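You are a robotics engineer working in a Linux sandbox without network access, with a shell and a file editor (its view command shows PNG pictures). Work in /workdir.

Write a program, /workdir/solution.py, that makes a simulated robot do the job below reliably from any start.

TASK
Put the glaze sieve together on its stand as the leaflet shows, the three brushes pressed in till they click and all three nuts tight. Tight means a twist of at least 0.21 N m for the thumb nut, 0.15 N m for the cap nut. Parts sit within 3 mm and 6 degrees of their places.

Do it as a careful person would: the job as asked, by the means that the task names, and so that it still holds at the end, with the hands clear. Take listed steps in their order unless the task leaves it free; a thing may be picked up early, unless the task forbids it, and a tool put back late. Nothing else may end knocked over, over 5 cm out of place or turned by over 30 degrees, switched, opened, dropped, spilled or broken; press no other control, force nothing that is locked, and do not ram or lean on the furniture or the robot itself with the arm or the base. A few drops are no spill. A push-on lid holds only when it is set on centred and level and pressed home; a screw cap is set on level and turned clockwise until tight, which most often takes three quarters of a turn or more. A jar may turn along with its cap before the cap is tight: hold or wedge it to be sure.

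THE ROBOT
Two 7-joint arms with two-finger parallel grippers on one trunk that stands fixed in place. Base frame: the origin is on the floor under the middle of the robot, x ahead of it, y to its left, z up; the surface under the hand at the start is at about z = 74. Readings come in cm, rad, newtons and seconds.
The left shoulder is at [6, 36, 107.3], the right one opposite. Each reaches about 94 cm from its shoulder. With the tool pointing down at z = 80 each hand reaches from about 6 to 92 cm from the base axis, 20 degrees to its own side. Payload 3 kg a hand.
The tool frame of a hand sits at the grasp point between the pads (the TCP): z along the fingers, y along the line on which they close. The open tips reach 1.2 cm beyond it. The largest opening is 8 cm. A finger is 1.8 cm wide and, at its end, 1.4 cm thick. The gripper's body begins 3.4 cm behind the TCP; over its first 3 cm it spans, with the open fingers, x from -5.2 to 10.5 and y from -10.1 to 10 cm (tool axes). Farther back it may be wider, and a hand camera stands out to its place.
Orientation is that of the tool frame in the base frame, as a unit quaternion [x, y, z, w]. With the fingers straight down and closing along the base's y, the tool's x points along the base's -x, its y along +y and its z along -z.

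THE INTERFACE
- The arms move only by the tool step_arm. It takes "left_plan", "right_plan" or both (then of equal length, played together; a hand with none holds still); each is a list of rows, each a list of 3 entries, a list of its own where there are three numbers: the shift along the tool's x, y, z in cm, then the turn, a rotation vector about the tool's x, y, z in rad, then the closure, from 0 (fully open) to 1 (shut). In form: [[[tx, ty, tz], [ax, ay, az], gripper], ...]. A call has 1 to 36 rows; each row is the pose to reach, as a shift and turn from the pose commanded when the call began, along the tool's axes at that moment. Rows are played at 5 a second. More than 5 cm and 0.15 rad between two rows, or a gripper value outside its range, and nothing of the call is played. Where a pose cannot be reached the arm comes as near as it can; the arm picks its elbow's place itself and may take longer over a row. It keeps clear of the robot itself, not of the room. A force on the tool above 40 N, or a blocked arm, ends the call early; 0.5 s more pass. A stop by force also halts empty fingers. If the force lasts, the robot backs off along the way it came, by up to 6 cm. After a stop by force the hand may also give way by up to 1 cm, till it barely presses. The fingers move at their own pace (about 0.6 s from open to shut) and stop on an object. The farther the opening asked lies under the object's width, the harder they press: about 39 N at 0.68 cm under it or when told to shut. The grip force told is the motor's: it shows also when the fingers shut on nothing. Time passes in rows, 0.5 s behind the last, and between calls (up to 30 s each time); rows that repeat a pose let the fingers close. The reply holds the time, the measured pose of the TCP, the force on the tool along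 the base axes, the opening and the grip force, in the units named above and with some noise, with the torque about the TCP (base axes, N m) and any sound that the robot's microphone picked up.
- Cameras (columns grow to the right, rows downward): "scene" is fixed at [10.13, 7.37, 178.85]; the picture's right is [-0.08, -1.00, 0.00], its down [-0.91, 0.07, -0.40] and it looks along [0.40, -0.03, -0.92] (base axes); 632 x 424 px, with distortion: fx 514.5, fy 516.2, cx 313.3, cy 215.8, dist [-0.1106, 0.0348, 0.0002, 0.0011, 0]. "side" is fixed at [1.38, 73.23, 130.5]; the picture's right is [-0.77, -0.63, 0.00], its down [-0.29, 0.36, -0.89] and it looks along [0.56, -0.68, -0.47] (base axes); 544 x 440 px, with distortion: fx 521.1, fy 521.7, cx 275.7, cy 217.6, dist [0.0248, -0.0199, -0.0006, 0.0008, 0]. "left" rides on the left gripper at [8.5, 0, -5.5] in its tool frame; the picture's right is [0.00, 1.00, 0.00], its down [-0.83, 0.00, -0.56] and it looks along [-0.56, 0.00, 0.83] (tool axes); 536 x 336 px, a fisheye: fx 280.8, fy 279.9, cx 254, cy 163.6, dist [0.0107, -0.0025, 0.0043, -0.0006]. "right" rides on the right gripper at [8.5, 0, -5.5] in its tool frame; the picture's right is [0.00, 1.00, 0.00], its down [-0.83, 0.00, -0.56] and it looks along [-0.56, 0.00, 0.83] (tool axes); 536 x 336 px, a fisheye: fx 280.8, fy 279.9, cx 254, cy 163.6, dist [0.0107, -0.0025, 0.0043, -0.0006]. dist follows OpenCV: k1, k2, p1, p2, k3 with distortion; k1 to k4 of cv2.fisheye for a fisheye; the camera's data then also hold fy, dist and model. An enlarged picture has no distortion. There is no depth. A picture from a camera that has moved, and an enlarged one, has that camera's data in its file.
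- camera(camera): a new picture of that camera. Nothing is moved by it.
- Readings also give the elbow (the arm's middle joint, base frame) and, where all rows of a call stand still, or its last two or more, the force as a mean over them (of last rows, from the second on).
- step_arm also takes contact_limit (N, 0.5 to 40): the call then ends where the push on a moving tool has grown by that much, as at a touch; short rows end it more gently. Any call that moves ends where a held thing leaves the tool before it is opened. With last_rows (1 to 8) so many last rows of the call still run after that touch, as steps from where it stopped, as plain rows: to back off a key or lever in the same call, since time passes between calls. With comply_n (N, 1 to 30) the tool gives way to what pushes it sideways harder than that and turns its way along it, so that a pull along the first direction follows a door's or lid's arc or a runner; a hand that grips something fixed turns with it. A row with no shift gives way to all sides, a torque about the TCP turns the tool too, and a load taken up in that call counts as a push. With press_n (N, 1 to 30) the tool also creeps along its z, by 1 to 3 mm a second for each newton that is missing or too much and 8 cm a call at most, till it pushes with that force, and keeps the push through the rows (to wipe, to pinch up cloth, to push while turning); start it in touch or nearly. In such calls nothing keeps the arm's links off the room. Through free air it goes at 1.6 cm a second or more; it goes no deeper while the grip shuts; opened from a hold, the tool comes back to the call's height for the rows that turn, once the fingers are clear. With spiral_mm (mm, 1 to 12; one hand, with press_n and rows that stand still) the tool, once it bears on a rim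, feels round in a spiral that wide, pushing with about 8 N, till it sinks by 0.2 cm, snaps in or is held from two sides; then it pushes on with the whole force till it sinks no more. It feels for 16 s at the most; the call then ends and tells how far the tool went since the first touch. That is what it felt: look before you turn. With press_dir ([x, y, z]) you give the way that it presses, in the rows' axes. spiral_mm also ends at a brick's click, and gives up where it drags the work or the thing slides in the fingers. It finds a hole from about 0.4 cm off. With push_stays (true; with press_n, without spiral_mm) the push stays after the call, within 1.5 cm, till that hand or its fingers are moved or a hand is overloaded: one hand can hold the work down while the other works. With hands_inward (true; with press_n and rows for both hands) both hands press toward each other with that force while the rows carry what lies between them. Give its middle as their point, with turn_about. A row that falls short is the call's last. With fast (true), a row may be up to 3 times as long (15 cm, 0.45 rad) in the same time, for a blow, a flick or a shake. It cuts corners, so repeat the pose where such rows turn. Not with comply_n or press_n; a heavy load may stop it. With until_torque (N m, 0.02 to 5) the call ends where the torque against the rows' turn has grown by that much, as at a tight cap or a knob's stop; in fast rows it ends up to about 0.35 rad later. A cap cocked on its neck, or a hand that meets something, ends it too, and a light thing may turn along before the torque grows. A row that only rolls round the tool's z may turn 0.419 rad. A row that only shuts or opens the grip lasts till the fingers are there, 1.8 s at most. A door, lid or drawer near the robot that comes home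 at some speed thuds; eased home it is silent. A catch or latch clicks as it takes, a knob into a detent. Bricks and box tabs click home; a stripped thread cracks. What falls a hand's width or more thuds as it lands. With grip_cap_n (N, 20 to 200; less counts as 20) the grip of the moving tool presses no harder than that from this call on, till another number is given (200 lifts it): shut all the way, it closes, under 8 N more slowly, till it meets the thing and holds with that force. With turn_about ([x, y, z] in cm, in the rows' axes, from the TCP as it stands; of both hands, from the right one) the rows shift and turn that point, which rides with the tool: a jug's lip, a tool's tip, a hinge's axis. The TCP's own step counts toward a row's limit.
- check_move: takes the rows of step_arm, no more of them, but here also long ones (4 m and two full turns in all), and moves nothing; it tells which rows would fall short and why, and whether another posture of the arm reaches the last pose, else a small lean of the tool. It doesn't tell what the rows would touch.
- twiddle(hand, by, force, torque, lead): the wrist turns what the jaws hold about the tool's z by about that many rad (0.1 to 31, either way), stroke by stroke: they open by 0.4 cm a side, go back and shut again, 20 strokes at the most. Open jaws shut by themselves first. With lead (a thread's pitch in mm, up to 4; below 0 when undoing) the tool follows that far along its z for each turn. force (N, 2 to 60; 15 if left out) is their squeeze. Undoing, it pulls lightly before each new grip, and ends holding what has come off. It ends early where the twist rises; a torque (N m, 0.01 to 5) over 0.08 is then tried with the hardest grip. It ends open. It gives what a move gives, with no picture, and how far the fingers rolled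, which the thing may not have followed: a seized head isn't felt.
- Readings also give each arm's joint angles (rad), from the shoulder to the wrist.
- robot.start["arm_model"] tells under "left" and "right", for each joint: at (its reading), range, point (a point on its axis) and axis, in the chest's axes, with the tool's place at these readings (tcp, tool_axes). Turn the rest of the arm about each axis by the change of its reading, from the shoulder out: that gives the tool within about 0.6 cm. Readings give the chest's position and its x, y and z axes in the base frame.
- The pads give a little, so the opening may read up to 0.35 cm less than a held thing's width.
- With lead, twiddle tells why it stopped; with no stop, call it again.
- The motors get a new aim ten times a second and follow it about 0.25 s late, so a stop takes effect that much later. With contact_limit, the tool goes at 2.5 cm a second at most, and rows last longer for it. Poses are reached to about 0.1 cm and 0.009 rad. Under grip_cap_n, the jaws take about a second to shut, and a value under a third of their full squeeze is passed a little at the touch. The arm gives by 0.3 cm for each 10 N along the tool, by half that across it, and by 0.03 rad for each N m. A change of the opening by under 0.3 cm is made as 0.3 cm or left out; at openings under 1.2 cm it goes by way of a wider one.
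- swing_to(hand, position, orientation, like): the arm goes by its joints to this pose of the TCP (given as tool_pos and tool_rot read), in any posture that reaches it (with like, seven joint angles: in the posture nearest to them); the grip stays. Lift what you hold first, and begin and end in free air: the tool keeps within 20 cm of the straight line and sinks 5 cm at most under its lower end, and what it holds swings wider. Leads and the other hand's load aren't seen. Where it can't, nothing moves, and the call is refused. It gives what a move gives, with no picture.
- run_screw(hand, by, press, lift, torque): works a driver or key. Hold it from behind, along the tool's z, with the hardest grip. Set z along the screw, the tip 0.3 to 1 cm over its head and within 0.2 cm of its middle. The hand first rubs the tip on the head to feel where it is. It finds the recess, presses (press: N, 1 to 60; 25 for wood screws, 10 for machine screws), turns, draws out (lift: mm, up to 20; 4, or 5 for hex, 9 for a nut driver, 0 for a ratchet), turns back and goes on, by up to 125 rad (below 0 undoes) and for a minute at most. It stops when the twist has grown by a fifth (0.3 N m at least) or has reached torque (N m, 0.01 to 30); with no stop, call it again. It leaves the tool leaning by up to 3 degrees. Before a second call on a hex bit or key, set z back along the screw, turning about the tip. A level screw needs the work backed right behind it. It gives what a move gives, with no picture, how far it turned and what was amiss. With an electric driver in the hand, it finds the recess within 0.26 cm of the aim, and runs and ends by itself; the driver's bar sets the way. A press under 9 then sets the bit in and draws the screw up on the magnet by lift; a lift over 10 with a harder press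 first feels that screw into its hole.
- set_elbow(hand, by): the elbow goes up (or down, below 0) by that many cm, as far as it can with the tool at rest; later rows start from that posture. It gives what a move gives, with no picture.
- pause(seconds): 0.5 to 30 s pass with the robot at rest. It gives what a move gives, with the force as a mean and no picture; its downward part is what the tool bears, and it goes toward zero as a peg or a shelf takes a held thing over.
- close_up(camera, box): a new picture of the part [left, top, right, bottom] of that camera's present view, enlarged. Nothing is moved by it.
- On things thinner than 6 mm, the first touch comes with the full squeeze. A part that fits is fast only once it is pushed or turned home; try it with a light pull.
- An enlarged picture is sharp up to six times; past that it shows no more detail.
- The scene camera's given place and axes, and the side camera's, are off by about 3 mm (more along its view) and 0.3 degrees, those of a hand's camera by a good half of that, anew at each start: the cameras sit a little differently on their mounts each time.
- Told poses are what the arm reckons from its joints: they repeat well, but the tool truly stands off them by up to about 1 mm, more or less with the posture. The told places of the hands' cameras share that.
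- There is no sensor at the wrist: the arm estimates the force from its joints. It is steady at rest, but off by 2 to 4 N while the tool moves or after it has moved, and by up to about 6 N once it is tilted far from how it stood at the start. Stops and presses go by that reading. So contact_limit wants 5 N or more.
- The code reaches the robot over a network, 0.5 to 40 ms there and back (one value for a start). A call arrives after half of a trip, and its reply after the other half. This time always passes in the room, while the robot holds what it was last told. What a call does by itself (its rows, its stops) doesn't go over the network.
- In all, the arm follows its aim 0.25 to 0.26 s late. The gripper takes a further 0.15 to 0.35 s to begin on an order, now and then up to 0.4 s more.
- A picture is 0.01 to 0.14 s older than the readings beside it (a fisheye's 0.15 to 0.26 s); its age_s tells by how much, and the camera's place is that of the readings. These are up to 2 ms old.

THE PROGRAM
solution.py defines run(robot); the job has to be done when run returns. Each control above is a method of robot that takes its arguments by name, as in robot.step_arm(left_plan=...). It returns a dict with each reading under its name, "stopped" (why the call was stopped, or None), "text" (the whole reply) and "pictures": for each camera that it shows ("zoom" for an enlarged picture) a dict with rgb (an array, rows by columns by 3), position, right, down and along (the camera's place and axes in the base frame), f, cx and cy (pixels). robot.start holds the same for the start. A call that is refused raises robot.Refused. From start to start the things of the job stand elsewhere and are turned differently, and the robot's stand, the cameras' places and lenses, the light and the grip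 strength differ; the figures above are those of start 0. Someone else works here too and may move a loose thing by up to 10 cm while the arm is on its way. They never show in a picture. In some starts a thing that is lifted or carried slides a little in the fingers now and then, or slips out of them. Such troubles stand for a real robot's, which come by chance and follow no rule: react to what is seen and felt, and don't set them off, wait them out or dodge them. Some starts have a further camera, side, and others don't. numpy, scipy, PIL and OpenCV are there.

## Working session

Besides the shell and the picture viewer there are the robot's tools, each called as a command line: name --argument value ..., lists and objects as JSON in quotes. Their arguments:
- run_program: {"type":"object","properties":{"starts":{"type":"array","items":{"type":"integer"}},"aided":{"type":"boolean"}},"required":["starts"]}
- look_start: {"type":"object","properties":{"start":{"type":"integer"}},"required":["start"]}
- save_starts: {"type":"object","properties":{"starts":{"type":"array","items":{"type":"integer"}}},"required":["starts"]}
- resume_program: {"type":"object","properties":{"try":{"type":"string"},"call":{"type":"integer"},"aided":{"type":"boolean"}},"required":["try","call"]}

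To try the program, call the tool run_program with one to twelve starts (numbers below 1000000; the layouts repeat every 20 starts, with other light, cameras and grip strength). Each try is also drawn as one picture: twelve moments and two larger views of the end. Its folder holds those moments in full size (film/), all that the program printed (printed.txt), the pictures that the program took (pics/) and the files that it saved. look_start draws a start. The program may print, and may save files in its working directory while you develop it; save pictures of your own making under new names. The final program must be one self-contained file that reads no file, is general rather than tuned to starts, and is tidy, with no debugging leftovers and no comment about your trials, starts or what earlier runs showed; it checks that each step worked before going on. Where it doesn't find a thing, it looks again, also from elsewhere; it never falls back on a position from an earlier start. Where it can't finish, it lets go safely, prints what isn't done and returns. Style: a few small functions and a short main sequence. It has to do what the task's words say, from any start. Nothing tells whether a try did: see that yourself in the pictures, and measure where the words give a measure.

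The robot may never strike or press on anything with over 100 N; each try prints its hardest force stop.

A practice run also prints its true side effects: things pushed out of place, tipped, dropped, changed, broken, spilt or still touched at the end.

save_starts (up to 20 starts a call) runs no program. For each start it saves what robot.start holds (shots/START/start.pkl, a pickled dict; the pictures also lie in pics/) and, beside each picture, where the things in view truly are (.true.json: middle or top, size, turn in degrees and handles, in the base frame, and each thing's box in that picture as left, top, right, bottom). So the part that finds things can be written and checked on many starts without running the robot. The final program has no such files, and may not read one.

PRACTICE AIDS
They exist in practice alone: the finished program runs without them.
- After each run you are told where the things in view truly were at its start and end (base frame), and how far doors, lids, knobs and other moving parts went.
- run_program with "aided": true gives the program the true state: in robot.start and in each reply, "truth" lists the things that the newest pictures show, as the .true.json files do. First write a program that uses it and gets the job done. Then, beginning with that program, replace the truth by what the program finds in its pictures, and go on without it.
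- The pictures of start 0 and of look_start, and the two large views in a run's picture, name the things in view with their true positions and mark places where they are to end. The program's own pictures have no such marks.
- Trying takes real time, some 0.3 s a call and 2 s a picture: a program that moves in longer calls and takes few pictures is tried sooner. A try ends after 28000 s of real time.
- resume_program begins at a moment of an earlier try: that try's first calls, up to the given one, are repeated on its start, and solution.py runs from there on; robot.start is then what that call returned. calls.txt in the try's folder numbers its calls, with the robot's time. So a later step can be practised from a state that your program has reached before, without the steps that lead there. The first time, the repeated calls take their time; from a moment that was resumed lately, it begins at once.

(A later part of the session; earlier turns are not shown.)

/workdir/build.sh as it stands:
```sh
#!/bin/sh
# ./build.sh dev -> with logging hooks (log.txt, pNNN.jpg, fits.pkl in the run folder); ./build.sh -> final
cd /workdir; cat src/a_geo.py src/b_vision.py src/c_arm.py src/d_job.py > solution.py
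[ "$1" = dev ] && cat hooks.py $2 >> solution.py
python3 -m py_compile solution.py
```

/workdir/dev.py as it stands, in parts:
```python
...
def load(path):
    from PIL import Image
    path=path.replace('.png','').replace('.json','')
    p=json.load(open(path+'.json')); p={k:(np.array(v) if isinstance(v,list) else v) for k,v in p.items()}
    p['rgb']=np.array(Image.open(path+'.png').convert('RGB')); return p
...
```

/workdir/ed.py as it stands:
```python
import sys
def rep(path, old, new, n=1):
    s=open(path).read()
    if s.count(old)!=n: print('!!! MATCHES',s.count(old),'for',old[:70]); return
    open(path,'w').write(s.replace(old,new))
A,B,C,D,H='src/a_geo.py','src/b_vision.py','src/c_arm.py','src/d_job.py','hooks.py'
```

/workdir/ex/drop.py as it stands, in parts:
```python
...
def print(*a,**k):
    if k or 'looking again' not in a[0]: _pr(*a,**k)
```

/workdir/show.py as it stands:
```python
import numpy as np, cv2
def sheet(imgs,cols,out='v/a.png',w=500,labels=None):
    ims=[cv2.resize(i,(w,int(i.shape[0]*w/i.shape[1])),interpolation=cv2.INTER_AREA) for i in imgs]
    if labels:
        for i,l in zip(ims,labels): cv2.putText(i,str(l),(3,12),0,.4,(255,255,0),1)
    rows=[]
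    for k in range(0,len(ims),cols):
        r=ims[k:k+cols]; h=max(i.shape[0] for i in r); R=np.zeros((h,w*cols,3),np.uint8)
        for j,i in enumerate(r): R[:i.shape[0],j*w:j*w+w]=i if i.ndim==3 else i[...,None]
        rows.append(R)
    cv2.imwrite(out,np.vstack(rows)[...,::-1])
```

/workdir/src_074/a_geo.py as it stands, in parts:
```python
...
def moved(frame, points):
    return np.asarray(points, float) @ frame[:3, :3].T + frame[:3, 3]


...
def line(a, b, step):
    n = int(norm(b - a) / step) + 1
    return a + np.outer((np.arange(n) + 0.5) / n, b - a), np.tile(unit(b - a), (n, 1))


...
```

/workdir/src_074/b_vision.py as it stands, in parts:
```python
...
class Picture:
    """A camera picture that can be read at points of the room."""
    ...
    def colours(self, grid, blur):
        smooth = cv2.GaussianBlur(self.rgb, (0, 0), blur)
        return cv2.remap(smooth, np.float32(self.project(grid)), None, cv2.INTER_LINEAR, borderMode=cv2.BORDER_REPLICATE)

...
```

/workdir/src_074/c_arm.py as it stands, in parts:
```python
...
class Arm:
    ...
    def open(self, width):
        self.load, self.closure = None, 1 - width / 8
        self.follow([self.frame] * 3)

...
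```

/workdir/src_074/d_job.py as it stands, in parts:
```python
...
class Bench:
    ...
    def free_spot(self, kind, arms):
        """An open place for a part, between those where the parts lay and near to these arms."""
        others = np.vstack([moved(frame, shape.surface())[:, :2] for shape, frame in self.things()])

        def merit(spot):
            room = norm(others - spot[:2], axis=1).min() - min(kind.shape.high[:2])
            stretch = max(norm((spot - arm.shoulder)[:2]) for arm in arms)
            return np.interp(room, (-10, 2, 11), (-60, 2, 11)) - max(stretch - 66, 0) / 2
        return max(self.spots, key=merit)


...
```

View /workdir/v/a.png

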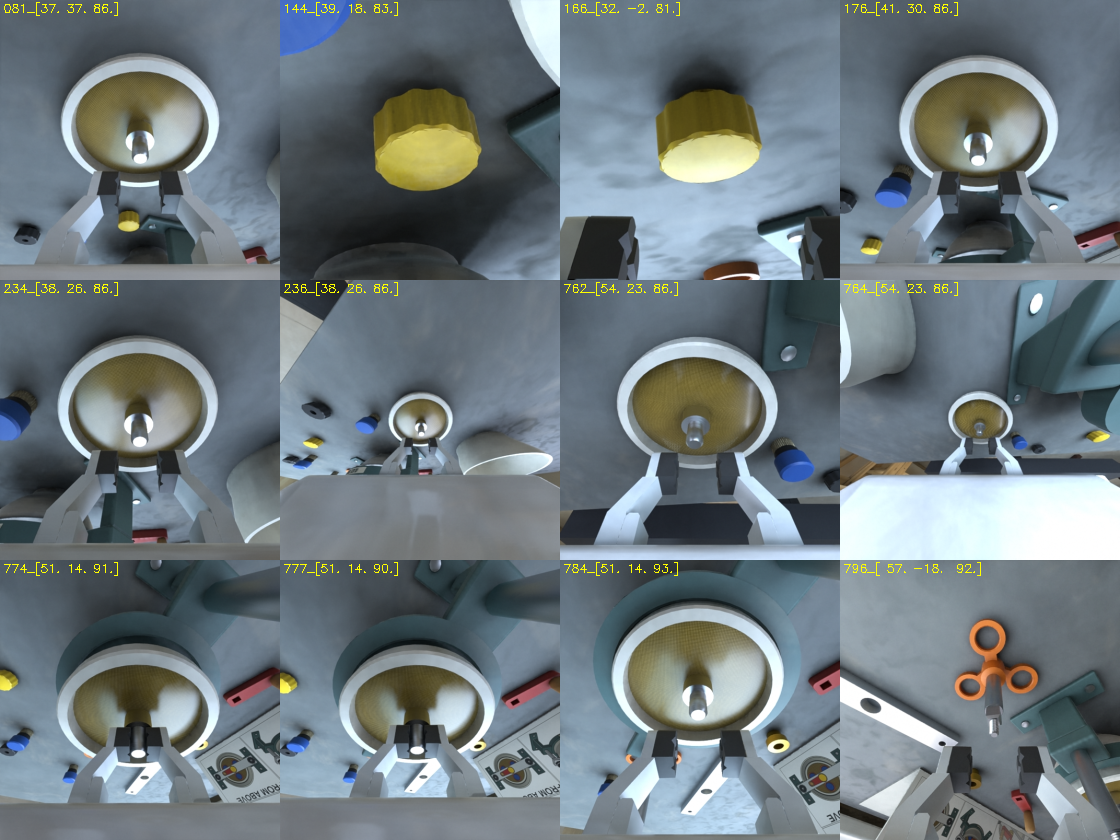

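run_program --starts '[1812,1813,1814,1815,1816,1817,1818,1819,1827,1828,1841,1845]'

```text
start 1812: the program ran to its end; ended at 1507 s after 657 calls; force stops 3, the hardest at 40 N; side effects: none; picture: runs/075_start1812/film.png
truly, at the start (base frame, cm): mesh screen middle [46.8, 28.5, 75.8], turned -151.0 degrees; brush rotor middle [40.3, -24.5, 78.9], turned -163.0 degrees; sieve hopper middle [66.3, 26.1, 77.0], turned 101.0 degrees; sieve bridge middle [75.4, -34.5, 74.6], turned -91.0 degrees; brass bush middle [47.2, -15.2, 75.1], turned -61.0 degrees; sieve crank middle [66.9, -29.4, 76.3], turned -20.0 degrees; sieve brush middle [73.4, -6.1, 75.7], turned 167.0 degrees; sieve brush middle [50.2, -25.7, 75.7], turned -34.0 degrees; sieve brush middle [55.0, -41.2, 75.7], turned 84.0 degrees; thumb nut middle [72.8, -0.6, 74.7], turned -18.0 degrees; thumb nut middle [41.8, -9.9, 74.7], turned -85.0 degrees; cap nut middle [49.5, -36.6, 74.9], turned 130.0 degrees; catch bowl middle [61.0, -2.1, 76.3], turned -3.0 degrees
truly, at the end (base frame, cm): mesh screen middle [60.9, -2.0, 82.2], turned -149.0 degrees; brush rotor middle [61.7, -2.1, 87.1], turned -94.0 degrees; sieve hopper middle [60.9, -2.0, 84.0], turned 62.0 degrees; sieve bridge middle [60.9, -2.0, 87.6], turned -93.0 degrees; brass bush middle [60.9, -2.1, 88.1], turned -49.0 degrees; sieve crank middle [60.9, -4.5, 91.9], turned -89.0 degrees; sieve brush middle [59.4, 0.9, 82.6], turned -5.0 degrees; sieve brush middle [59.0, -4.8, 82.6], turned 143.0 degrees; sieve brush middle [64.2, -2.2, 82.6], turned 39.0 degrees; thumb nut middle [61.4, 7.6, 89.0], turned -167.0 degrees; thumb nut middle [60.5, -11.8, 89.0], turned -117.0 degrees; cap nut middle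 [60.9, -2.0, 91.7], turned -109.0 degrees
The sieve is together.

start 1813: the program ran to its end; ended at 1624 s after 700 calls; force stops 0; side effects: none; picture: runs/075_start1813/film.png
truly, at the start (base frame, cm): mesh screen middle [53.6, 24.1, 75.8], turned -114.0 degrees; brush rotor middle [51.1, -13.3, 78.9], turned 104.0 degrees; sieve hopper middle [79.5, 24.3, 77.0], turned -5.0 degrees; sieve bridge middle [76.3, -20.1, 74.6], turned -120.0 degrees; brass bush middle [53.3, -31.4, 75.1], turned -118.0 degrees; sieve crank middle [78.0, -5.4, 76.3], turned 170.0 degrees; sieve brush middle [61.8, -18.1, 75.7], turned -107.0 degrees; sieve brush middle [46.1, -23.8, 75.7], turned -24.0 degrees; sieve brush middle [43.3, -34.7, 75.7], turned 22.0 degrees; thumb nut middle [56.9, 7.1, 74.7], turned 165.0 degrees; thumb nut middle [67.0, 26.8, 74.7], turned 158.0 degrees; cap nut middle [44.9, -1.8, 74.9], turned 134.0 degrees; catch bowl middle [66.1, 0.9, 76.3], turned -10.0 degrees
truly, at the end (base frame, cm): mesh screen middle [66.1, 0.9, 82.2], turned -127.0 degrees; brush rotor middle [66.9, 0.7, 87.1], turned -102.0 degrees; sieve hopper middle [66.1, 1.0, 84.0], turned -2.0 degrees; sieve bridge middle [66.2, 0.9, 87.6], turned -100.0 degrees; brass bush middle [66.1, 0.9, 88.2], turned -117.0 degrees; sieve crank middle [65.8, -1.6, 91.9], turned -97.0 degrees; sieve brush middle [63.9, -1.6, 82.6], turned 71.0 degrees; sieve brush middle [69.3, 0.2, 82.6], turned -91.0 degrees; sieve brush middle [65.1, 4.0, 82.6], turned 90.0 degrees; thumb nut middle [67.8, 10.5, 89.0], turned 87.0 degrees; thumb nut middle [64.4, -8.6, 89.0], turned 114.0 degrees; cap nut middle [66.1, 0.9, 91.7], turned -148.0 degrees
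The sieve is together.

start 1814: the program ran to its end; ended at 1432 s after 616 calls; force stops 0; side effects: none; picture: runs/075_start1814/film.png
truly, at the start (base frame, cm): mesh screen middle [44.5, 14.5, 75.8], turned -178.0 degrees; brush rotor middle [59.9, -35.8, 78.9], turned -89.0 degrees; sieve hopper middle [66.1, 24.3, 77.0], turned -72.0 degrees; sieve bridge middle [68.3, -14.7, 74.6], turned -87.0 degrees; brass bush middle [41.8, -22.0, 75.1], turned 135.0 degrees; sieve crank middle [43.9, -39.0, 76.3], turned -46.0 degrees; sieve brush middle [41.6, -16.2, 75.7], turned 31.0 degrees; sieve brush middle [68.8, -31.0, 75.7], turned 61.0 degrees; sieve brush middle [41.1, -28.0, 75.7], turned 112.0 degrees; thumb nut middle [59.1, 10.1, 74.7], turned 8.0 degrees; thumb nut middle [32.5, -28.1, 74.7], turned 67.0 degrees; cap nut middle [34.1, -15.4, 74.9], turned 8.0 degrees; leaflet middle [86.2, -14.1, 87.3], turned -102.0 degrees; catch bowl middle [54.9, -9.2, 76.3], turned -9.0 degrees
truly, at the end (base frame, cm): mesh screen middle [55.0, -9.1, 82.2], turned 172.0 degrees; brush rotor middle [55.8, -9.3, 87.1], turned -102.0 degrees; sieve hopper middle [54.9, -9.2, 84.0], turned -138.0 degrees; sieve bridge middle [54.9, -9.1, 87.6], turned 81.0 degrees; brass bush middle [55.0, -9.1, 88.1], turned 133.0 degrees; sieve crank middle [54.7, -11.6, 91.9], turned -97.0 degrees; sieve brush middle [58.3, -9.8, 82.6], turned -2.0 degrees; sieve brush middle [52.8, -11.6, 82.6], turned -101.0 degrees; sieve brush middle [54.0, -6.0, 82.6], turned 161.0 degrees; thumb nut middle [56.4, 0.4, 89.0], turned -18.0 degrees; thumb nut middle [53.4, -18.7, 89.0], turned 118.0 degrees; cap nut middle [55.0, -9.1, 91.7], turned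 108.0 degrees
The sieve is together.

start 1815: the program ran to its end; ended at 1468 s after 645 calls; force stops 0; side effects: none; picture: runs/075_start1815/film.png
truly, at the start (base frame, cm): mesh screen middle [43.0, 28.6, 75.8], turned 159.0 degrees; brush rotor middle [38.4, -10.7, 78.9], turned 177.0 degrees; sieve hopper middle [63.3, 36.3, 77.0], turned 163.0 degrees; sieve bridge middle [60.8, -28.5, 74.6], turned 97.0 degrees; brass bush middle [26.4, -10.5, 75.1], turned 21.0 degrees; sieve crank middle [36.6, -32.2, 76.3], turned -66.0 degrees; sieve brush middle [59.8, 10.4, 75.7], turned 178.0 degrees; sieve brush middle [38.1, -18.3, 75.7], turned 76.0 degrees; sieve brush middle [52.9, -34.8, 75.7], turned 75.0 degrees; thumb nut middle [67.1, 6.7, 74.7], turned -101.0 degrees; thumb nut middle [61.3, -7.0, 74.7], turned 1.0 degrees; cap nut middle [39.6, 5.2, 74.9], turned -119.0 degrees; leaflet middle [82.2, -10.6, 87.3], turned -100.0 degrees; catch bowl middle [51.8, -0.1, 76.3], turned -4.0 degrees
truly, at the end (base frame, cm): mesh screen middle [51.8, 0.0, 82.2], turned 155.0 degrees; brush rotor middle [52.6, -0.1, 87.1], turned -97.0 degrees; sieve hopper middle [51.8, -0.1, 84.0], turned 90.0 degrees; sieve bridge middle [51.8, 0.0, 87.6], turned 86.0 degrees; brass bush middle [51.8, 0.0, 88.2], turned 74.0 degrees; sieve crank middle [51.8, -2.5, 91.9], turned -91.0 degrees; sieve brush middle [50.5, 3.0, 82.6], turned -105.0 degrees; sieve brush middle [49.9, -2.7, 82.7], turned -118.0 degrees; sieve brush middle [55.1, -0.4, 82.6], turned 18.0 degrees; thumb nut middle [52.5, 9.6, 89.0], turned -70.0 degrees; thumb nut middle [51.2, -9.8, 89.0], turned -49.0 degrees; cap nut middle [51.8, 0.0, 91.7], turned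 -122.0 degrees
The sieve is together.

start 1816: the program ran to its end; ended at 1927 s after 890 calls; force stops 0; side effects: none; picture: runs/075_start1816/film.png
truly, at the start (base frame, cm): mesh screen middle [36.8, 13.2, 75.8], turned 1.0 degrees; brush rotor middle [33.0, -23.1, 78.9], turned 126.0 degrees; sieve hopper middle [57.1, 23.2, 77.0], turned 9.0 degrees; sieve bridge middle [67.4, -14.8, 74.6], turned 86.0 degrees; brass bush middle [56.1, -24.8, 75.1], turned -145.0 degrees; sieve crank middle [63.0, -33.8, 76.3], turned 60.0 degrees; sieve brush middle [57.4, -18.4, 75.7], turned -10.0 degrees; sieve brush middle [43.9, -41.6, 75.7], turned -79.0 degrees; sieve brush middle [43.0, -25.5, 75.7], turned 127.0 degrees; thumb nut middle [67.6, 3.3, 74.7], turned 141.0 degrees; thumb nut middle [32.0, 2.7, 74.7], turned -166.0 degrees; cap nut middle [48.6, -19.8, 74.9], turned -1.0 degrees; catch bowl middle [51.3, -3.1, 76.3], turned -6.0 degrees; leaflet middle [82.6, -8.0, 87.3], turned -93.0 degrees
truly, at the end (base frame, cm): mesh screen middle [51.2, -3.0, 82.2], turned 13.0 degrees; brush rotor middle [52.1, -3.2, 87.1], turned -99.0 degrees; sieve hopper middle [51.3, -3.1, 84.0], turned 6.0 degrees; sieve bridge middle [51.2, -3.2, 87.6], turned 84.0 degrees; brass bush middle [51.2, -3.1, 88.1], turned -141.0 degrees; sieve crank middle [51.1, -5.5, 91.9], turned -94.0 degrees; sieve brush middle [50.1, 0.0, 82.6], turned 108.0 degrees; sieve brush middle [54.5, -3.5, 82.6], turned -118.0 degrees; sieve brush middle [49.2, -5.6, 82.6], turned -60.0 degrees; thumb nut middle [50.3, -12.8, 89.0], turned -177.0 degrees; thumb nut middle [52.3, 6.5, 89.0], turned -128.0 degrees; cap nut middle [51.3, -3.0, 91.7],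 turned 100.0 degrees
Mishap: the hopper is not where it was.
The sieve is together.

start 1817: the program ran to its end; ended at 1502 s after 647 calls; force stops 0; side effects: none; picture: runs/075_start1817/film.png
truly, at the start (base frame, cm): mesh screen middle [47.1, 36.3, 75.8], turned -146.0 degrees; brush rotor middle [60.0, -21.3, 78.9], turned -82.0 degrees; sieve hopper middle [68.0, 32.5, 77.0], turned -64.0 degrees; sieve bridge middle [76.5, -12.4, 74.6], turned -87.0 degrees; brass bush middle [48.1, -13.3, 75.1], turned 168.0 degrees; sieve crank middle [73.9, 15.2, 76.3], turned 68.0 degrees; sieve brush middle [72.9, 2.8, 75.7], turned -67.0 degrees; sieve brush middle [43.9, 12.0, 75.7], turned 98.0 degrees; sieve brush middle [71.1, -11.8, 75.7], turned 149.0 degrees; thumb nut middle [49.5, 3.8, 74.7], turned 76.0 degrees; thumb nut middle [54.2, -12.8, 74.7], turned 169.0 degrees; cap nut middle [55.0, -5.6, 74.9], turned 163.0 degrees; catch bowl middle [62.9, 13.0, 76.3], turned 3.0 degrees
truly, at the end (base frame, cm): mesh screen middle [62.8, 13.0, 82.2], turned -159.0 degrees; brush rotor middle [63.7, 13.1, 87.1], turned -90.0 degrees; sieve hopper middle [62.9, 13.1, 84.0], turned -29.0 degrees; sieve bridge middle [62.9, 13.0, 87.6], turned -86.0 degrees; brass bush middle [62.9, 13.0, 88.1], turned -132.0 degrees; sieve crank middle [63.0, 10.6, 91.9], turned -85.0 degrees; sieve brush middle [66.1, 13.1, 82.6], turned -28.0 degrees; sieve brush middle [61.2, 15.9, 82.6], turned -91.0 degrees; sieve brush middle [61.2, 10.2, 82.6], turned -127.0 degrees; thumb nut middle [62.4, 22.7, 89.0], turned -14.0 degrees; thumb nut middle [63.4, 3.3, 89.0], turned 172.0 degrees; cap nut middle [62.8, 13.1, 91.7], turned 50.0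 degrees
The sieve is together.

start 1818: the program ran to its end; ended at 1615 s after 684 calls; force stops 0; side effects: none; picture: runs/075_start1818/film.png
truly, at the start (base frame, cm): mesh screen middle [63.4, 34.3, 75.8], turned 15.0 degrees; brush rotor middle [45.8, -16.2, 78.9], turned -94.0 degrees; sieve hopper middle [88.3, 26.2, 77.0], turned -80.0 degrees; sieve bridge middle [71.1, -35.7, 74.6], turned 92.0 degrees; brass bush middle [77.7, -9.9, 75.1], turned 123.0 degrees; sieve crank middle [81.5, 0.3, 76.3], turned 136.0 degrees; sieve brush middle [59.0, -36.6, 75.7], turned 93.0 degrees; sieve brush middle [48.9, -33.6, 75.7], turned 89.0 degrees; sieve brush middle [58.3, 9.0, 75.7], turned 142.0 degrees; thumb nut middle [52.3, 8.0, 74.7], turned 92.0 degrees; thumb nut middle [77.3, 12.2, 74.7], turned 138.0 degrees; cap nut middle [54.7, 1.2, 74.9], turned 15.0 degrees; catch bowl middle [67.8, 1.1, 76.3], turned -11.0 degrees
truly, at the end (base frame, cm): mesh screen middle [67.9, 1.2, 82.2], turned 13.0 degrees; brush rotor middle [68.7, 0.9, 87.1], turned -104.0 degrees; sieve hopper middle [67.8, 1.1, 84.0], turned -78.0 degrees; sieve bridge middle [67.8, 1.2, 87.6], turned 79.0 degrees; brass bush middle [67.8, 1.1, 88.2], turned 64.0 degrees; sieve crank middle [67.5, -1.3, 91.9], turned -99.0 degrees; sieve brush middle [71.0, 0.3, 82.6], turned 38.0 degrees; sieve brush middle [65.5, -1.2, 82.6], turned -96.0 degrees; sieve brush middle [67.0, 4.3, 82.6], turned 97.0 degrees; thumb nut middle [66.0, -8.4, 89.0], turned 169.0 degrees; thumb nut middle [69.7, 10.6, 89.0], turned 140.0 degrees; cap nut middle [67.9, 1.1, 91.7], turned -58.0 degrees
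The sieve is together.

start 1819: the program ran to its end; ended at 1494 s after 647 calls; force stops 0; side effects: none; picture: runs/075_start1819/film.png
truly, at the start (base frame, cm): mesh screen middle [45.5, 38.0, 75.8], turned -159.0 degrees; brush rotor middle [42.6, -32.4, 78.9], turned 173.0 degrees; sieve hopper middle [64.6, 28.5, 77.0], turned 66.0 degrees; sieve bridge middle [56.2, -34.7, 74.6], turned 87.0 degrees; brass bush middle [48.7, -14.2, 75.1], turned -137.0 degrees; sieve crank middle [43.8, -1.5, 76.3], turned 107.0 degrees; sieve brush middle [54.2, -8.3, 75.7], turned -50.0 degrees; sieve brush middle [79.8, -19.2, 75.7], turned -26.0 degrees; sieve brush middle [46.1, -24.2, 75.7], turned 86.0 degrees; thumb nut middle [42.2, -10.5, 74.7], turned -171.0 degrees; thumb nut middle [38.0, 9.9, 74.7], turned -161.0 degrees; cap nut middle [35.6, -10.5, 74.9], turned -138.0 degrees; catch bowl middle [55.4, 5.3, 76.3], turned -4.0 degrees; leaflet middle [87.7, 8.2, 87.3], turned -98.0 degrees
truly, at the end (base frame, cm): mesh screen middle [55.4, 5.3, 82.2], turned 176.0 degrees; brush rotor middle [56.2, 5.2, 87.1], turned -97.0 degrees; sieve hopper middle [55.4, 5.2, 84.0], turned 74.0 degrees; sieve bridge middle [55.4, 5.4, 87.6], turned 86.0 degrees; brass bush middle [55.4, 5.3, 88.2], turned -109.0 degrees; sieve crank middle [55.3, 2.8, 91.9], turned -92.0 degrees; sieve brush middle [53.4, 2.7, 82.6], turned -66.0 degrees; sieve brush middle [58.7, 4.9, 82.7], turned 125.0 degrees; sieve brush middle [54.1, 8.3, 82.6], turned 159.0 degrees; thumb nut middle [54.8, -4.4, 89.0], turned 136.0 degrees; thumb nut middle [56.0, 15.0, 89.0], turned -179.0 degrees; cap nut middle [55.4, 5.3, 91.7], turned -66.0 degrees
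The sieve is together.

start 1827: the program ran to its end; ended at 1894 s after 901 calls; force stops 1, the hardest at 45 N; side effects: none; picture: runs/075_start1827/film.png
truly, at the start (base frame, cm): mesh screen middle [38.6, 37.7, 75.8], turned 13.0 degrees; brush rotor middle [43.6, -11.4, 78.9], turned -125.0 degrees; sieve hopper middle [56.8, 35.4, 77.0], turned -95.0 degrees; sieve bridge middle [53.6, -14.3, 74.6], turned -96.0 degrees; brass bush middle [39.2, -25.9, 75.1], turned -158.0 degrees; sieve crank middle [68.8, -19.2, 76.3], turned -177.0 degrees; sieve brush middle [30.6, -25.4, 75.7], turned 155.0 degrees; sieve brush middle [42.1, 2.2, 75.7], turned 151.0 degrees; sieve brush middle [69.0, -11.9, 75.7], turned -54.0 degrees; thumb nut middle [61.5, -2.0, 74.7], turned 43.0 degrees; thumb nut middle [60.5, 5.2, 74.7], turned 128.0 degrees; cap nut middle [65.1, 22.6, 74.9], turned -103.0 degrees; catch bowl middle [50.7, 12.3, 76.3], turned -1.0 degrees; leaflet middle [78.1, 14.9, 87.3], turned -90.0 degrees
truly, at the end (base frame, cm): mesh screen middle [50.6, 12.4, 82.2], turned -4.0 degrees; brush rotor middle [51.4, 12.4, 87.1], turned -92.0 degrees; sieve hopper middle [50.6, 12.3, 84.0], turned -74.0 degrees; sieve bridge middle [50.6, 12.3, 87.6], turned -91.0 degrees; brass bush middle [50.6, 12.4, 88.1], turned -136.0 degrees; sieve crank middle [50.7, 10.0, 91.9], turned -87.0 degrees; sieve brush middle [53.9, 12.3, 82.6], turned 34.0 degrees; sieve brush middle [49.1, 15.4, 82.6], turned 40.0 degrees; sieve brush middle [48.8, 9.7, 82.6], turned -4.0 degrees; thumb nut middle [50.8, 22.0, 89.0], turned -32.0 degrees; thumb nut middle [50.5, 2.6, 89.0], turned -37.0 degrees; cap nut middle [50.6, 12.5,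 91.7], turned 87.0 degrees
Mishap: the thumb nut slipped out of the fingers.
Mishap: the left hand was held up on its way.
Mishap: the crank slipped out of the fingers.
The sieve is together.

start 1828: the program ran to its end; ended at 1502 s after 650 calls; force stops 0; side effects: none; picture: runs/075_start1828/film.png
truly, at the start (base frame, cm): mesh screen middle [51.3, 29.6, 75.8], turned -103.0 degrees; brush rotor middle [41.6, -1.3, 78.9], turned 176.0 degrees; sieve hopper middle [71.9, 38.7, 77.0], turned -93.0 degrees; sieve bridge middle [69.8, -19.4, 74.6], turned -39.0 degrees; brass bush middle [53.9, -23.4, 75.1], turned -133.0 degrees; sieve crank middle [72.4, 22.9, 76.3], turned 38.0 degrees; sieve brush middle [38.4, -23.4, 75.7], turned 7.0 degrees; sieve brush middle [49.1, 10.4, 75.7], turned -4.0 degrees; sieve brush middle [46.1, -17.8, 75.7], turned -127.0 degrees; thumb nut middle [62.3, -1.8, 74.7], turned 70.0 degrees; thumb nut middle [44.6, 20.1, 74.7], turned 158.0 degrees; cap nut middle [49.3, 16.9, 74.9], turned 105.0 degrees; catch bowl middle [60.7, 13.2, 76.3], turned -13.0 degrees
truly, at the end (base frame, cm): mesh screen middle [60.7, 13.3, 82.2], turned -116.0 degrees; brush rotor middle [61.4, 13.1, 87.1], turned -106.0 degrees; sieve hopper middle [60.7, 13.2, 84.0], turned -103.0 degrees; sieve bridge middle [60.7, 13.3, 87.6], turned 77.0 degrees; brass bush middle [60.6, 13.4, 88.2], turned -118.0 degrees; sieve crank middle [60.2, 10.9, 91.9], turned -100.0 degrees; sieve brush middle [63.9, 12.4, 82.7], turned -47.0 degrees; sieve brush middle [59.9, 16.5, 82.6], turned -86.0 degrees; sieve brush middle [58.3, 11.0, 82.6], turned 30.0 degrees; thumb nut middle [58.5, 3.7, 89.0], turned 61.0 degrees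; thumb nut middle [62.8, 22.7, 89.0], turned 70.0 degrees; cap nut middle [60.6, 13.4, 91.7], turned 165.0 degrees
The sieve is together.

start 1841: the program ran to its end; ended at 1563 s after 707 calls; force stops 1, the hardest at 40 N; side effects: none; picture: runs/075_start1841/film.png
truly, at the start (base frame, cm): mesh screen middle [41.5, 29.8, 75.8], turned 82.0 degrees; brush rotor middle [60.8, -11.9, 78.9], turned 157.0 degrees; sieve hopper middle [60.6, 36.4, 77.0], turned -115.0 degrees; sieve bridge middle [75.3, -15.0, 74.6], turned -74.0 degrees; brass bush middle [73.9, 3.0, 75.1], turned -21.0 degrees; sieve crank middle [71.0, 15.5, 76.3], turned 81.0 degrees; sieve brush middle [46.9, -15.7, 75.7], turned 107.0 degrees; sieve brush middle [41.6, 14.5, 75.7], turned 77.0 degrees; sieve brush middle [59.2, -22.8, 75.7], turned 106.0 degrees; thumb nut middle [36.6, 6.5, 74.7], turned -140.0 degrees; thumb nut middle [45.3, -22.7, 74.7], turned 30.0 degrees; cap nut middle [47.0, 17.4, 74.9], turned 130.0 degrees; catch bowl middle [56.2, 7.2, 76.3], turned 7.0 degrees; leaflet middle [87.4, 19.5, 87.3], turned -84.0 degrees
truly, at the end (base frame, cm): mesh screen middle [56.3, 7.3, 82.2], turned 92.0 degrees; brush rotor middle [57.1, 7.3, 87.1], turned -85.0 degrees; sieve hopper middle [56.2, 7.3, 84.0], turned 137.0 degrees; sieve bridge middle [56.2, 7.1, 87.6], turned -83.0 degrees; brass bush middle [56.3, 7.1, 88.2], turned -157.0 degrees; sieve crank middle [56.8, 4.6, 91.9], turned -80.0 degrees; sieve brush middle [54.9, 4.3, 82.6], turned -78.0 degrees; sieve brush middle [54.4, 10.0, 82.7], turned -108.0 degrees; sieve brush middle [59.6, 7.6, 82.7], turned 48.0 degrees; thumb nut middle [55.1, 16.9, 89.0], turned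 172.0 degrees; thumb nut middle [57.4, -2.4, 89.0], turned 31.0 degrees; cap nut middle [56.3, 7.1, 91.7], turned 19.0 degrees
Mishap: the hopper slipped out of the fingers.
Mishap: the left hand was held up on its way.
The sieve is together.

start 1845: the program ran to its end; ended at 2048 s after 950 calls; force stops 0; side effects: sv crank on the floor; picture: runs/075_start1845/film.png
truly, at the start (base frame, cm): mesh screen middle [51.7, 46.2, 75.8], turned -114.0 degrees; brush rotor middle [55.0, -12.0, 78.9], turned -59.0 degrees; sieve hopper middle [72.7, 34.9, 77.0], turned 111.0 degrees; sieve bridge middle [70.8, -29.8, 74.6], turned 143.0 degrees; brass bush middle [54.2, -22.2, 75.1], turned 115.0 degrees; sieve crank middle [78.2, 10.4, 76.3], turned 97.0 degrees; sieve brush middle [58.6, -2.2, 75.7], turned -8.0 degrees; sieve brush middle [48.2, 8.5, 75.7], turned -162.0 degrees; sieve brush middle [76.4, 1.7, 75.7], turned 42.0 degrees; thumb nut middle [53.6, 24.4, 74.7], turned -163.0 degrees; thumb nut middle [48.0, 25.4, 74.7], turned 31.0 degrees; cap nut middle [82.3, -8.3, 74.9], turned -55.0 degrees; catch bowl middle [66.7, 12.1, 76.3], turned 2.0 degrees
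truly, at the end (base frame, cm): mesh screen middle [66.7, 12.1, 82.2], turned -141.0 degrees; brush rotor middle [67.1, 12.9, 87.1], turned -24.0 degrees; sieve hopper middle [66.7, 12.1, 84.0], turned 136.0 degrees; sieve bridge middle [66.8, 12.2, 87.6], turned -88.0 degrees; brass bush middle [66.9, 12.2, 88.1], turned 97.0 degrees; sieve crank middle [18.0, 32.4, 2.3], turned -163.0 degrees; sieve brush middle [68.1, 15.1, 82.6], turned 179.0 degrees; sieve brush middle [63.4, 11.7, 82.7], turned 125.0 degrees; sieve brush middle [68.7, 9.4, 82.6], turned 165.0 degrees; thumb nut middle [66.4, 21.8, 89.0], turned 155.0 degrees; thumb nut middle [67.1, 2.4, 89.0], turned 1.0 degrees; cap nut middle [82.3, -8.3, 74.9], turned -55.0 degrees
Mishap: the crank slipped out of the fingers.
Mishap: the crank is nowhere to be seen.
Mishap: the crank is nowhere to be seen.
Mishap: the crank is nowhere to be seen.
Mishap: the crank is nowhere to be seen.
Mishap: the crank is nowhere to be seen.
Mishap: the crank is nowhere to be seen.
Stopped: this step keeps going wrong. Not done: crank, cap nut, tightening the cap nut, turning the crank to the right, checking that the bush is still home.
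```

View /workdir/runs/075_start1845/film.png

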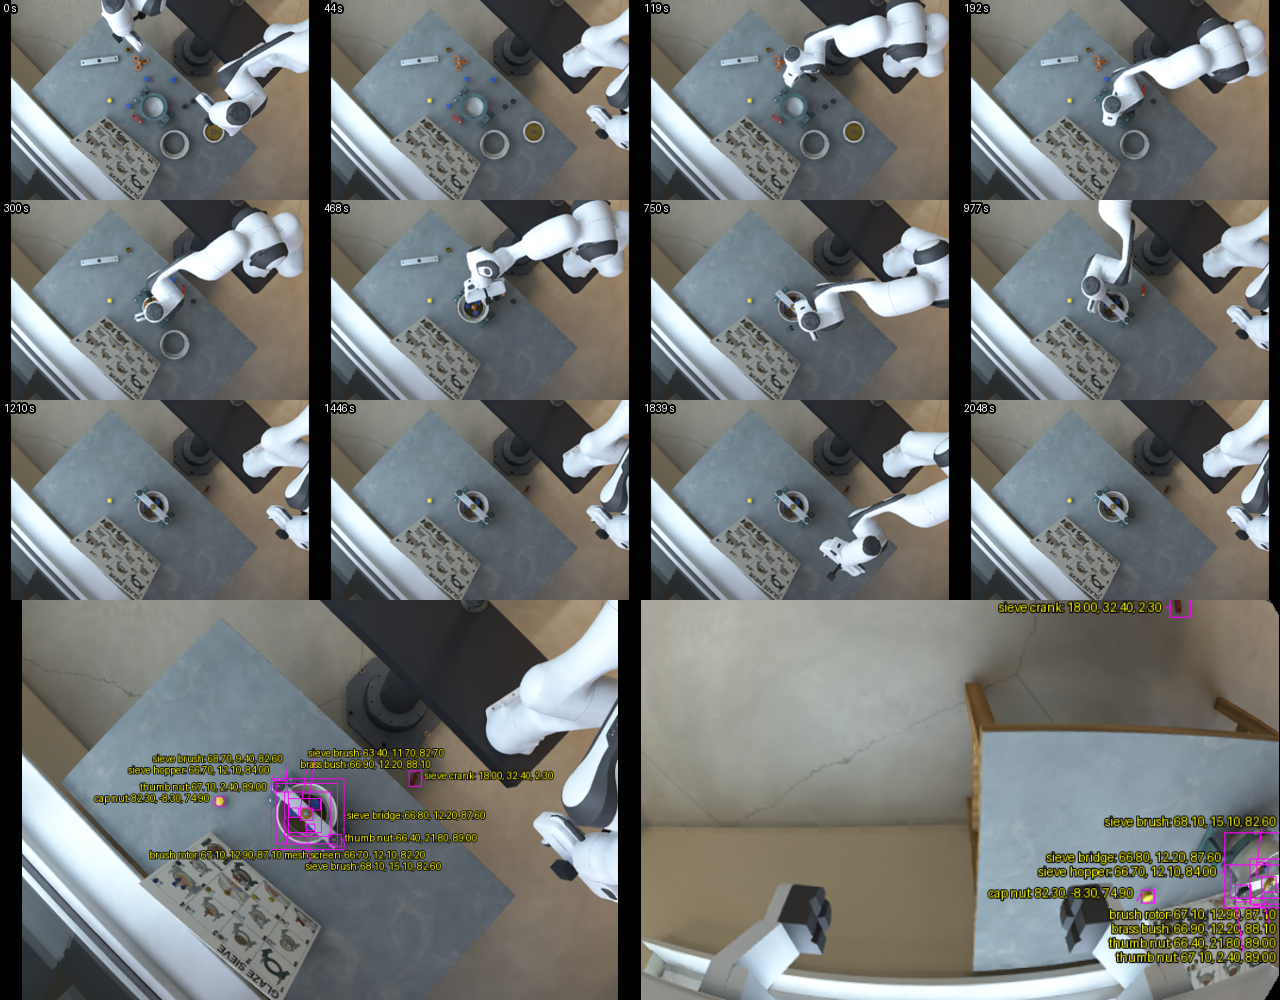

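```bash
cd /workdir; cat > t_v.py <<'EOF'
import cv2,glob,json,numpy as np,os,sys
d='runs/'+sys.argv[1]
L={int(l.split(':')[0].split()[0]):l.split()[1:] for l in open(d+'/calls.txt') if l[0].isdigit()}
fs=sorted(glob.glob(d+'/pics/*_zoom.png')+glob.glob(d+'/pics/*_scene.png'),key=lambda f:int(os.path.basename(f).split('_')[0]))
out=[]
for f in fs:
    p=np.array(json.load(open(f[:-3]+'json'))['position'])
    if p[2]<100 or 'scene' in f: out.append(os.path.basename(f)[:5]+('' if 'scene' in f else str(p.round().astype(int))))
print(' '.join(out[:24])); print('...'); print(' '.join(out[-26:]))
EOF
python3 t_v.py 075_start1845
```

```text
000_s 010_s 015_s 035_s 081_z[83 -1 87] 098_z[50  9 87] 108_z[69 15 91] 123_z[47 27 87] 132_z[44 51 86] 145_z[62 19 91] 148_z[62 19 90] 157_z[62 19 93] 166_z[54 -4 92] 181_z[62 19 97] 201_z[62  4 87] 212_z[65  8 95] 215_z[65  9 94] 224_z[65  9 95] 243_z[49 16 87] 256_z[71 13 95] 259_z[71 13 94] 271_z[71 12 94] 294_z[50  9 87] 304_z[67 17 95]
...
429_z[60  5 95] 449_z[45 24 84] 451_z[45 24 84] 460_z[48 24 84] 473_z[64 30 98] 476_z[64 31 97] 484_z[64 30 99] 492_z[62 29 99] 503_z[74 19 96] 508_z[74 19 95] 513_z[68 30 95] 521_z[43 34 83] 532_z[65 12 95] 535_z[65 12 94] 542_z[65 12 95] 553_z[65 -6 99] 561_z[63 10 95] 567_z[63 10 95] 575_z[59  0 95] 595_z[40 11 87] 610_s 677_s 743_s 816_s 879_s 948_s
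```

```bash
cd /workdir && sed -n '594,606p' runs/075_start1845/calls.txt | tr '\n' ';'; echo; cat bench3.py | head -40; cat > t_v.py <<'EOF'
from lib import *
import json,os
ims=[];lab=[]
for r in ('075_start1845','075_start1815','075_start1818','074_start1807','074_start1804','074_start1803'):
    f=sorted(glob.glob(f'runs/{r}/pics/*_scene.png'))[1]; d=json.load(open(f[:-3]+'json')); d['rgb']=cv2.imread(f)[...,::-1]
    if r.endswith('1845'): d['rgb']=cv2.imread(f)[...,::-1]
    d.setdefault('f',d.get('fx'))
    p=Picture(d); xs=np.arange(100,10,-.4); ys=np.arange(75,-75,-.4)
    g=np.dstack([*np.meshgrid(xs,ys,indexing='ij'),np.full((len(xs),len(ys)),74.)]); im=np.uint8(p.colours(g,.5)).copy()
    for x in range(20,100,10): cv2.line(im,(0,int((100-x)/.4)),(12,int((100-x)/.4)),(255,0,0),1); cv2.putText(im,str(x),(14,int((100-x)/.4)+4),0,.35,(255,0,0),1)
    ims.append(im); lab.append(r[-4:])
sheet(ims,3,w=375,labels=lab)
EOF
python3 t_v.py
```

```text
594 1238.4 s step_arm;595 1245.8 s step_arm;596 1246.9 s step_arm;597 1247.7 s step_arm;598 1248.8 s set_elbow;599 1256.5 s step_arm;600 1257.5 s pause;601 1257.6 s camera;602 1260.8 s step_arm;603 1261.5 s step_arm;604 1268.1 s step_arm;605 1269.1 s pause;606 1269.2 s camera;
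from bench1 import *
for f in ('a_geo','b_vision','c_arm','d_job'): exec(open(f'/workdir/src/{f}.py').read())
def mkarm(side):
    a=Arm.__new__(Arm); a.side=side; a.sign=1 if side=='left' else -1; a.shoulder=np.array([6,36*a.sign,107.3]); a.home=pose((35,55*a.sign,110),0,180); a.load=None
    a.readings={side+'_tool_pos':a.home[:3,3],side+'_tool_rot':[0,1,0,0],side+'_width':4}; a.reaches=lambda *g:all(norm(a.wrist_joint(f)[0]-a.shoulder)<69 for f in g); return a
def synth(k):
    from scipy.spatial import cKDTree
    r=np.random.default_rng(k); b=mkbench(k%20); old=b.stand
    b.stand=pose(r.uniform(50.5,68.5)*heading(r.uniform(-14,14))+(0,0,74),r.uniform(-13,13)); b.leaflet=b.stand@pose((r.uniform(20.5,24),r.uniform(-10,10),0),r.uniform(-6,6))
    xy=lambda s,f:moved(f,s.surface())[:,:2]; trees=[(cKDTree(xy(STAND,b.stand)),.4),(cKDTree(xy(LEAFLET,b.leaflet)),2.3)]
    for p in b.loose:
        for n in range(2000):
            m=moved(inv(old),p.middle)+np.r_[r.uniform(-1,1,2)*(3+n/10),0]; yaw=yaw_of(p.frame)-yaw_of(old)+r.uniform(-8,8) if p.kind.name=='bridge' else r.uniform(0,360)
            f=b.stand@pose(m*(1,1,0))@p.kind.lying(yaw); P=xy(p.kind.shape,f)
            if m[0]>-20 and -41<m[1]<38 and min(norm((moved(b.stand,m)-a.shoulder)[:2]) for a in b.arms)<84 and all(t.query(P[::2])[0].min()>g for t,g in trees): break
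        p.frame=f; trees.append((cKDTree(P),2.3))
    b.spots=[on_table((p.middle+q.middle)/2) for p,q in combinations(b.loose,2)]; return b
def mkbench(k):
    if k>=20: return synth(k)
    T,S=layout(k); b=Bench.__new__(Bench); b.arms=[mkarm('left'),mkarm('right')]; b.stand=S; b.mounted=[]; b.tried=[]; b.loose=[Part(KINDS[KN[t['name']]],tpose(t)) for t in T]
    try: b.leaflet=pickle.load(open(f'data/leaf{k}.pkl','rb'))
    except FileNotFoundError:
        sc,_=scene_set(k+20); b.leaflet=scan(Picture(sc),LEAFLET,[pose(yaw=y) for y in range(-32,32,2)],S[:3,3]+(22,0,0),18)[0][1]; pickle.dump(b.leaflet,open(f'data/leaf{k}.pkl','wb'))
    b.spots=[on_table((p.middle+q.middle)/2) for p,q in combinations(b.loose,2)]; return b
LOG=[]
def vis(b,plan):
    part,eye=plan.part,moved(plan.pick,HAND_CAMERA); least=max(part.top+1.5-moved(plan.pick,gripper(plan.grip.opening).surface())[:,2].min(),TABLE+9-eye[2]); h=viewing_height(b,plan)
    def share(h):
        p=Picture.__new__(Picture); p.eye=eye+(0,0,h); s=part.kind.shape
        return p.unhidden(moved(part.frame,s.surface(s.radius/2)),b.things(part)+[(gripper(plan.grip.opening),raised(plan.pick,h))],35).mean()
    return '[+%d %.2f>%.2f]'%(h-least+.1,share(least),share(h)) if h>least or share(h)<.7 else ''
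def pick_up(b,plan):
    LOG.append('%s%d'%(plan.arm.side[0],round(plan.arm.coordinates(plan.pick)[5]))+('(%d)'%plan.cost)*int(plan.cost>7)+vis(b,plan)); b.loose.remove(plan.part); b.plan=plan; return True
def stand_down(b,arm,place):
    p=b.plan.part; p.frame=place@inv(b.plan.pick)@p.frame; b.loose.append(p); LOG.append('>'+p.kind.name[:2]+'>')
def slide(b,p): p.part.frame=p.place@inv(p.grip.hand); LOG.append('slide%s,%s(%d)>'%((p.place-p.pick)[:2,3].round(),p.arm.side[0],p.cost))
if __name__=='__main__':
  for k in (range(int(sys.argv[1]),20,2) if len(sys.argv)==2 else map(int,sys.argv[2:])):
    b=mkbench(k); out=[]
    for name,at,yaw in [('screen',(0,0),0),('rotor',(0,0),60)]+[('brush',3.3*heading(a)[:2],0) for a in (60,180,300)]+[('hopper',(0,0),0),('bridge',(0,0),90),('bush',(0,0),0),('thumb nut',(0,9.7),0),('thumb nut',(0,-9.7),0),('crank',(0,0),(-30,90,210)[k%3]),('cap nut',(0,0),0)]:
```

View /workdir/v/a.png

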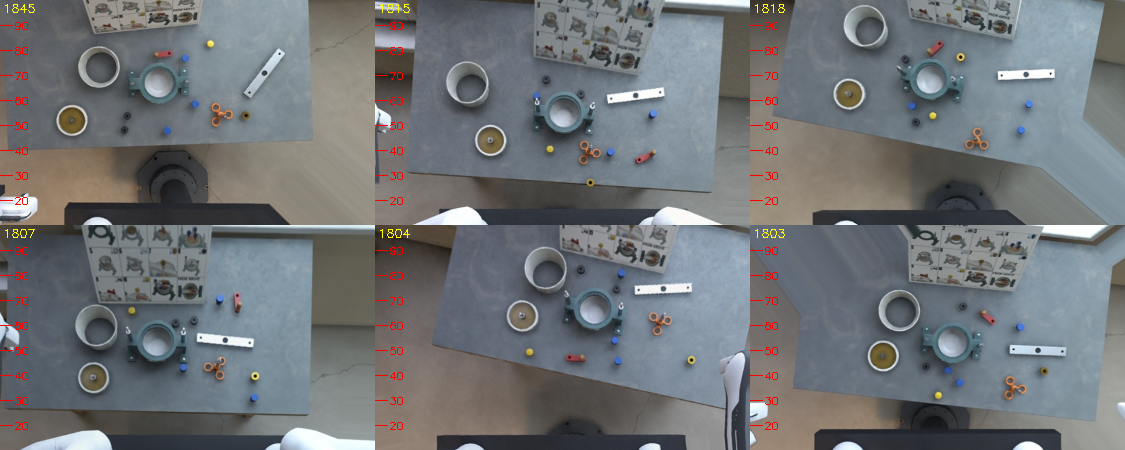

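```bash
cd /workdir && tail -12 bench3.py; sed -i "s/LOG.append('>'+p.kind.name\[:2\]+'>')/LOG.append('>'+p.kind.name[:2]+'%d,%d>'%tuple(moved(inv(b.stand),p.middle)[:2]))/" bench3.py; export OMP_NUM_THREADS=1; (timeout 570 python3 bench3.py 0 > b_old0.txt 2>&1 & timeout 570 python3 bench3.py 1 > b_old1.txt 2>&1; wait); cat b_old?.txt | wc -l; cat b_old?.txt | grep -o '>[a-z][a-z]-\?[0-9]*,-\?[0-9]*>' | tr -d '>' | tr '\n' ' '
```

```text
    p=b.plan.part; p.frame=place@inv(b.plan.pick)@p.frame; b.loose.append(p); LOG.append('>'+p.kind.name[:2]+'>')
def slide(b,p): p.part.frame=p.place@inv(p.grip.hand); LOG.append('slide%s,%s(%d)>'%((p.place-p.pick)[:2,3].round(),p.arm.side[0],p.cost))
if __name__=='__main__':
  for k in (range(int(sys.argv[1]),20,2) if len(sys.argv)==2 else map(int,sys.argv[2:])):
    b=mkbench(k); out=[]
    for name,at,yaw in [('screen',(0,0),0),('rotor',(0,0),60)]+[('brush',3.3*heading(a)[:2],0) for a in (60,180,300)]+[('hopper',(0,0),0),('bridge',(0,0),90),('bush',(0,0),0),('thumb nut',(0,9.7),0),('thumb nut',(0,-9.7),0),('crank',(0,0),(-30,90,210)[k%3]),('cap nut',(0,0),0)]:
        seat=b.stand@pose((*at,KINDS[name].seat),yaw); s=name[:2]+':'
        try:
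            LOG.clear(); bring_forward(b); s=''.join(LOG).upper()+s; LOG.clear(); part=fetch(b,name,seat).part; b.loose.append(part); s+=''.join(LOG)
        except Trouble as e: s+='FAIL'; part=min((p for p in b.loose if p.kind.name==name),key=lambda p:gap(p.frame,b.stand)); s+=str(part.middle[:2].round())+str(moved(inv(b.stand),part.middle)[:2].round())
        b.loose.remove(part); part.frame=seat; b.mounted.append(part); out.append(s)
    print(k,*out,flush=True)
20
cr-9,-20 cr-12,15 cr-13,-19 cr-6,-27 cr-14,19 cr-15,-29 cr-17,-13 cr-17,-11 cr-18,-15 cr-16,-4 cr-6,-24 
```

```bash
cd /workdir && cat > e1.py <<'EOF'
from ed import *
rep(D,'''        """An open place for a part, between those where the parts lay and near to these arms."""''',
'''        """An open place for a part: between those where the parts lay, near to these arms and back from the table's edge."""''')
rep(D,'''            return np.interp(room, (-10, 2, 11), (-60, 2, 11)) - max(stretch - 66, 0) / 2
''','''            in_front = -moved(inv(self.stand), spot)[0]
            return np.interp(room, (-10, 2, 11), (-60, 2, 11)) - max(stretch - 66, 0) / 2 - max(in_front - 11, 0) / 2
''')
EOF
PYTHONPATH=. python3 e1.py; export OMP_NUM_THREADS=1; (timeout 570 python3 bench3.py 0 > b_new0.txt 2>&1 & timeout 570 python3 bench3.py 1 > b_new1.txt 2>&1; wait); for v in old new; do echo $v $(cat b_$v?.txt | wc -l) fails $(cat b_$v?.txt | grep -c FAIL) costly $(cat b_$v?.txt | grep -o '([0-9]*)' | tr -d '\n'); cat b_$v?.txt | grep -oi '>[a-z][a-z]-\?[0-9]*,' | tr -d '>,' | tr '\n' ' '; echo; done
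```

```text
old 20 fails 0 costly (9)(13)(7)(15)(7)(7)(7)(9)(7)(11)(7)(16)(13)(8)(7)(7)(7)(9)(7)(7)(8)(8)(8)(7)
cr-9 TH-13 HO-13 TH-12 cr-12 BR-14 CA-15 cr-13 cr-6 CA-14 cr-14 TH-17 BU-15 CR-8 TH-13 cr-15 cr-17 cr-17 CR-18 BR-15 CA-12 TH-15 CA-10 cr-18 BU-11 CR-18 cr-16 cr-6 
new 20 fails 0 costly (9)(13)(7)(15)(7)(7)(7)(9)(7)(11)(7)(16)(13)(8)(7)(9)(7)(7)(9)(7)(7)(8)(8)(7)
cr-9 TH-12 HO-13 TH-12 cr-12 BR-13 CA6 cr-11 cr-6 CA-14 cr-9 TH-17 BU-15 CR-8 TH-11 cr-15 cr-13 cr-11 CR-13 BR1 CA-15 cr-11 TH-10 CA-8 cr-12 BU-11 CR-11 cr-13 cr-10 cr-6 
```

```bash
cd /workdir && ./build.sh && cp -r src src_076
```

```text
(no output)
```

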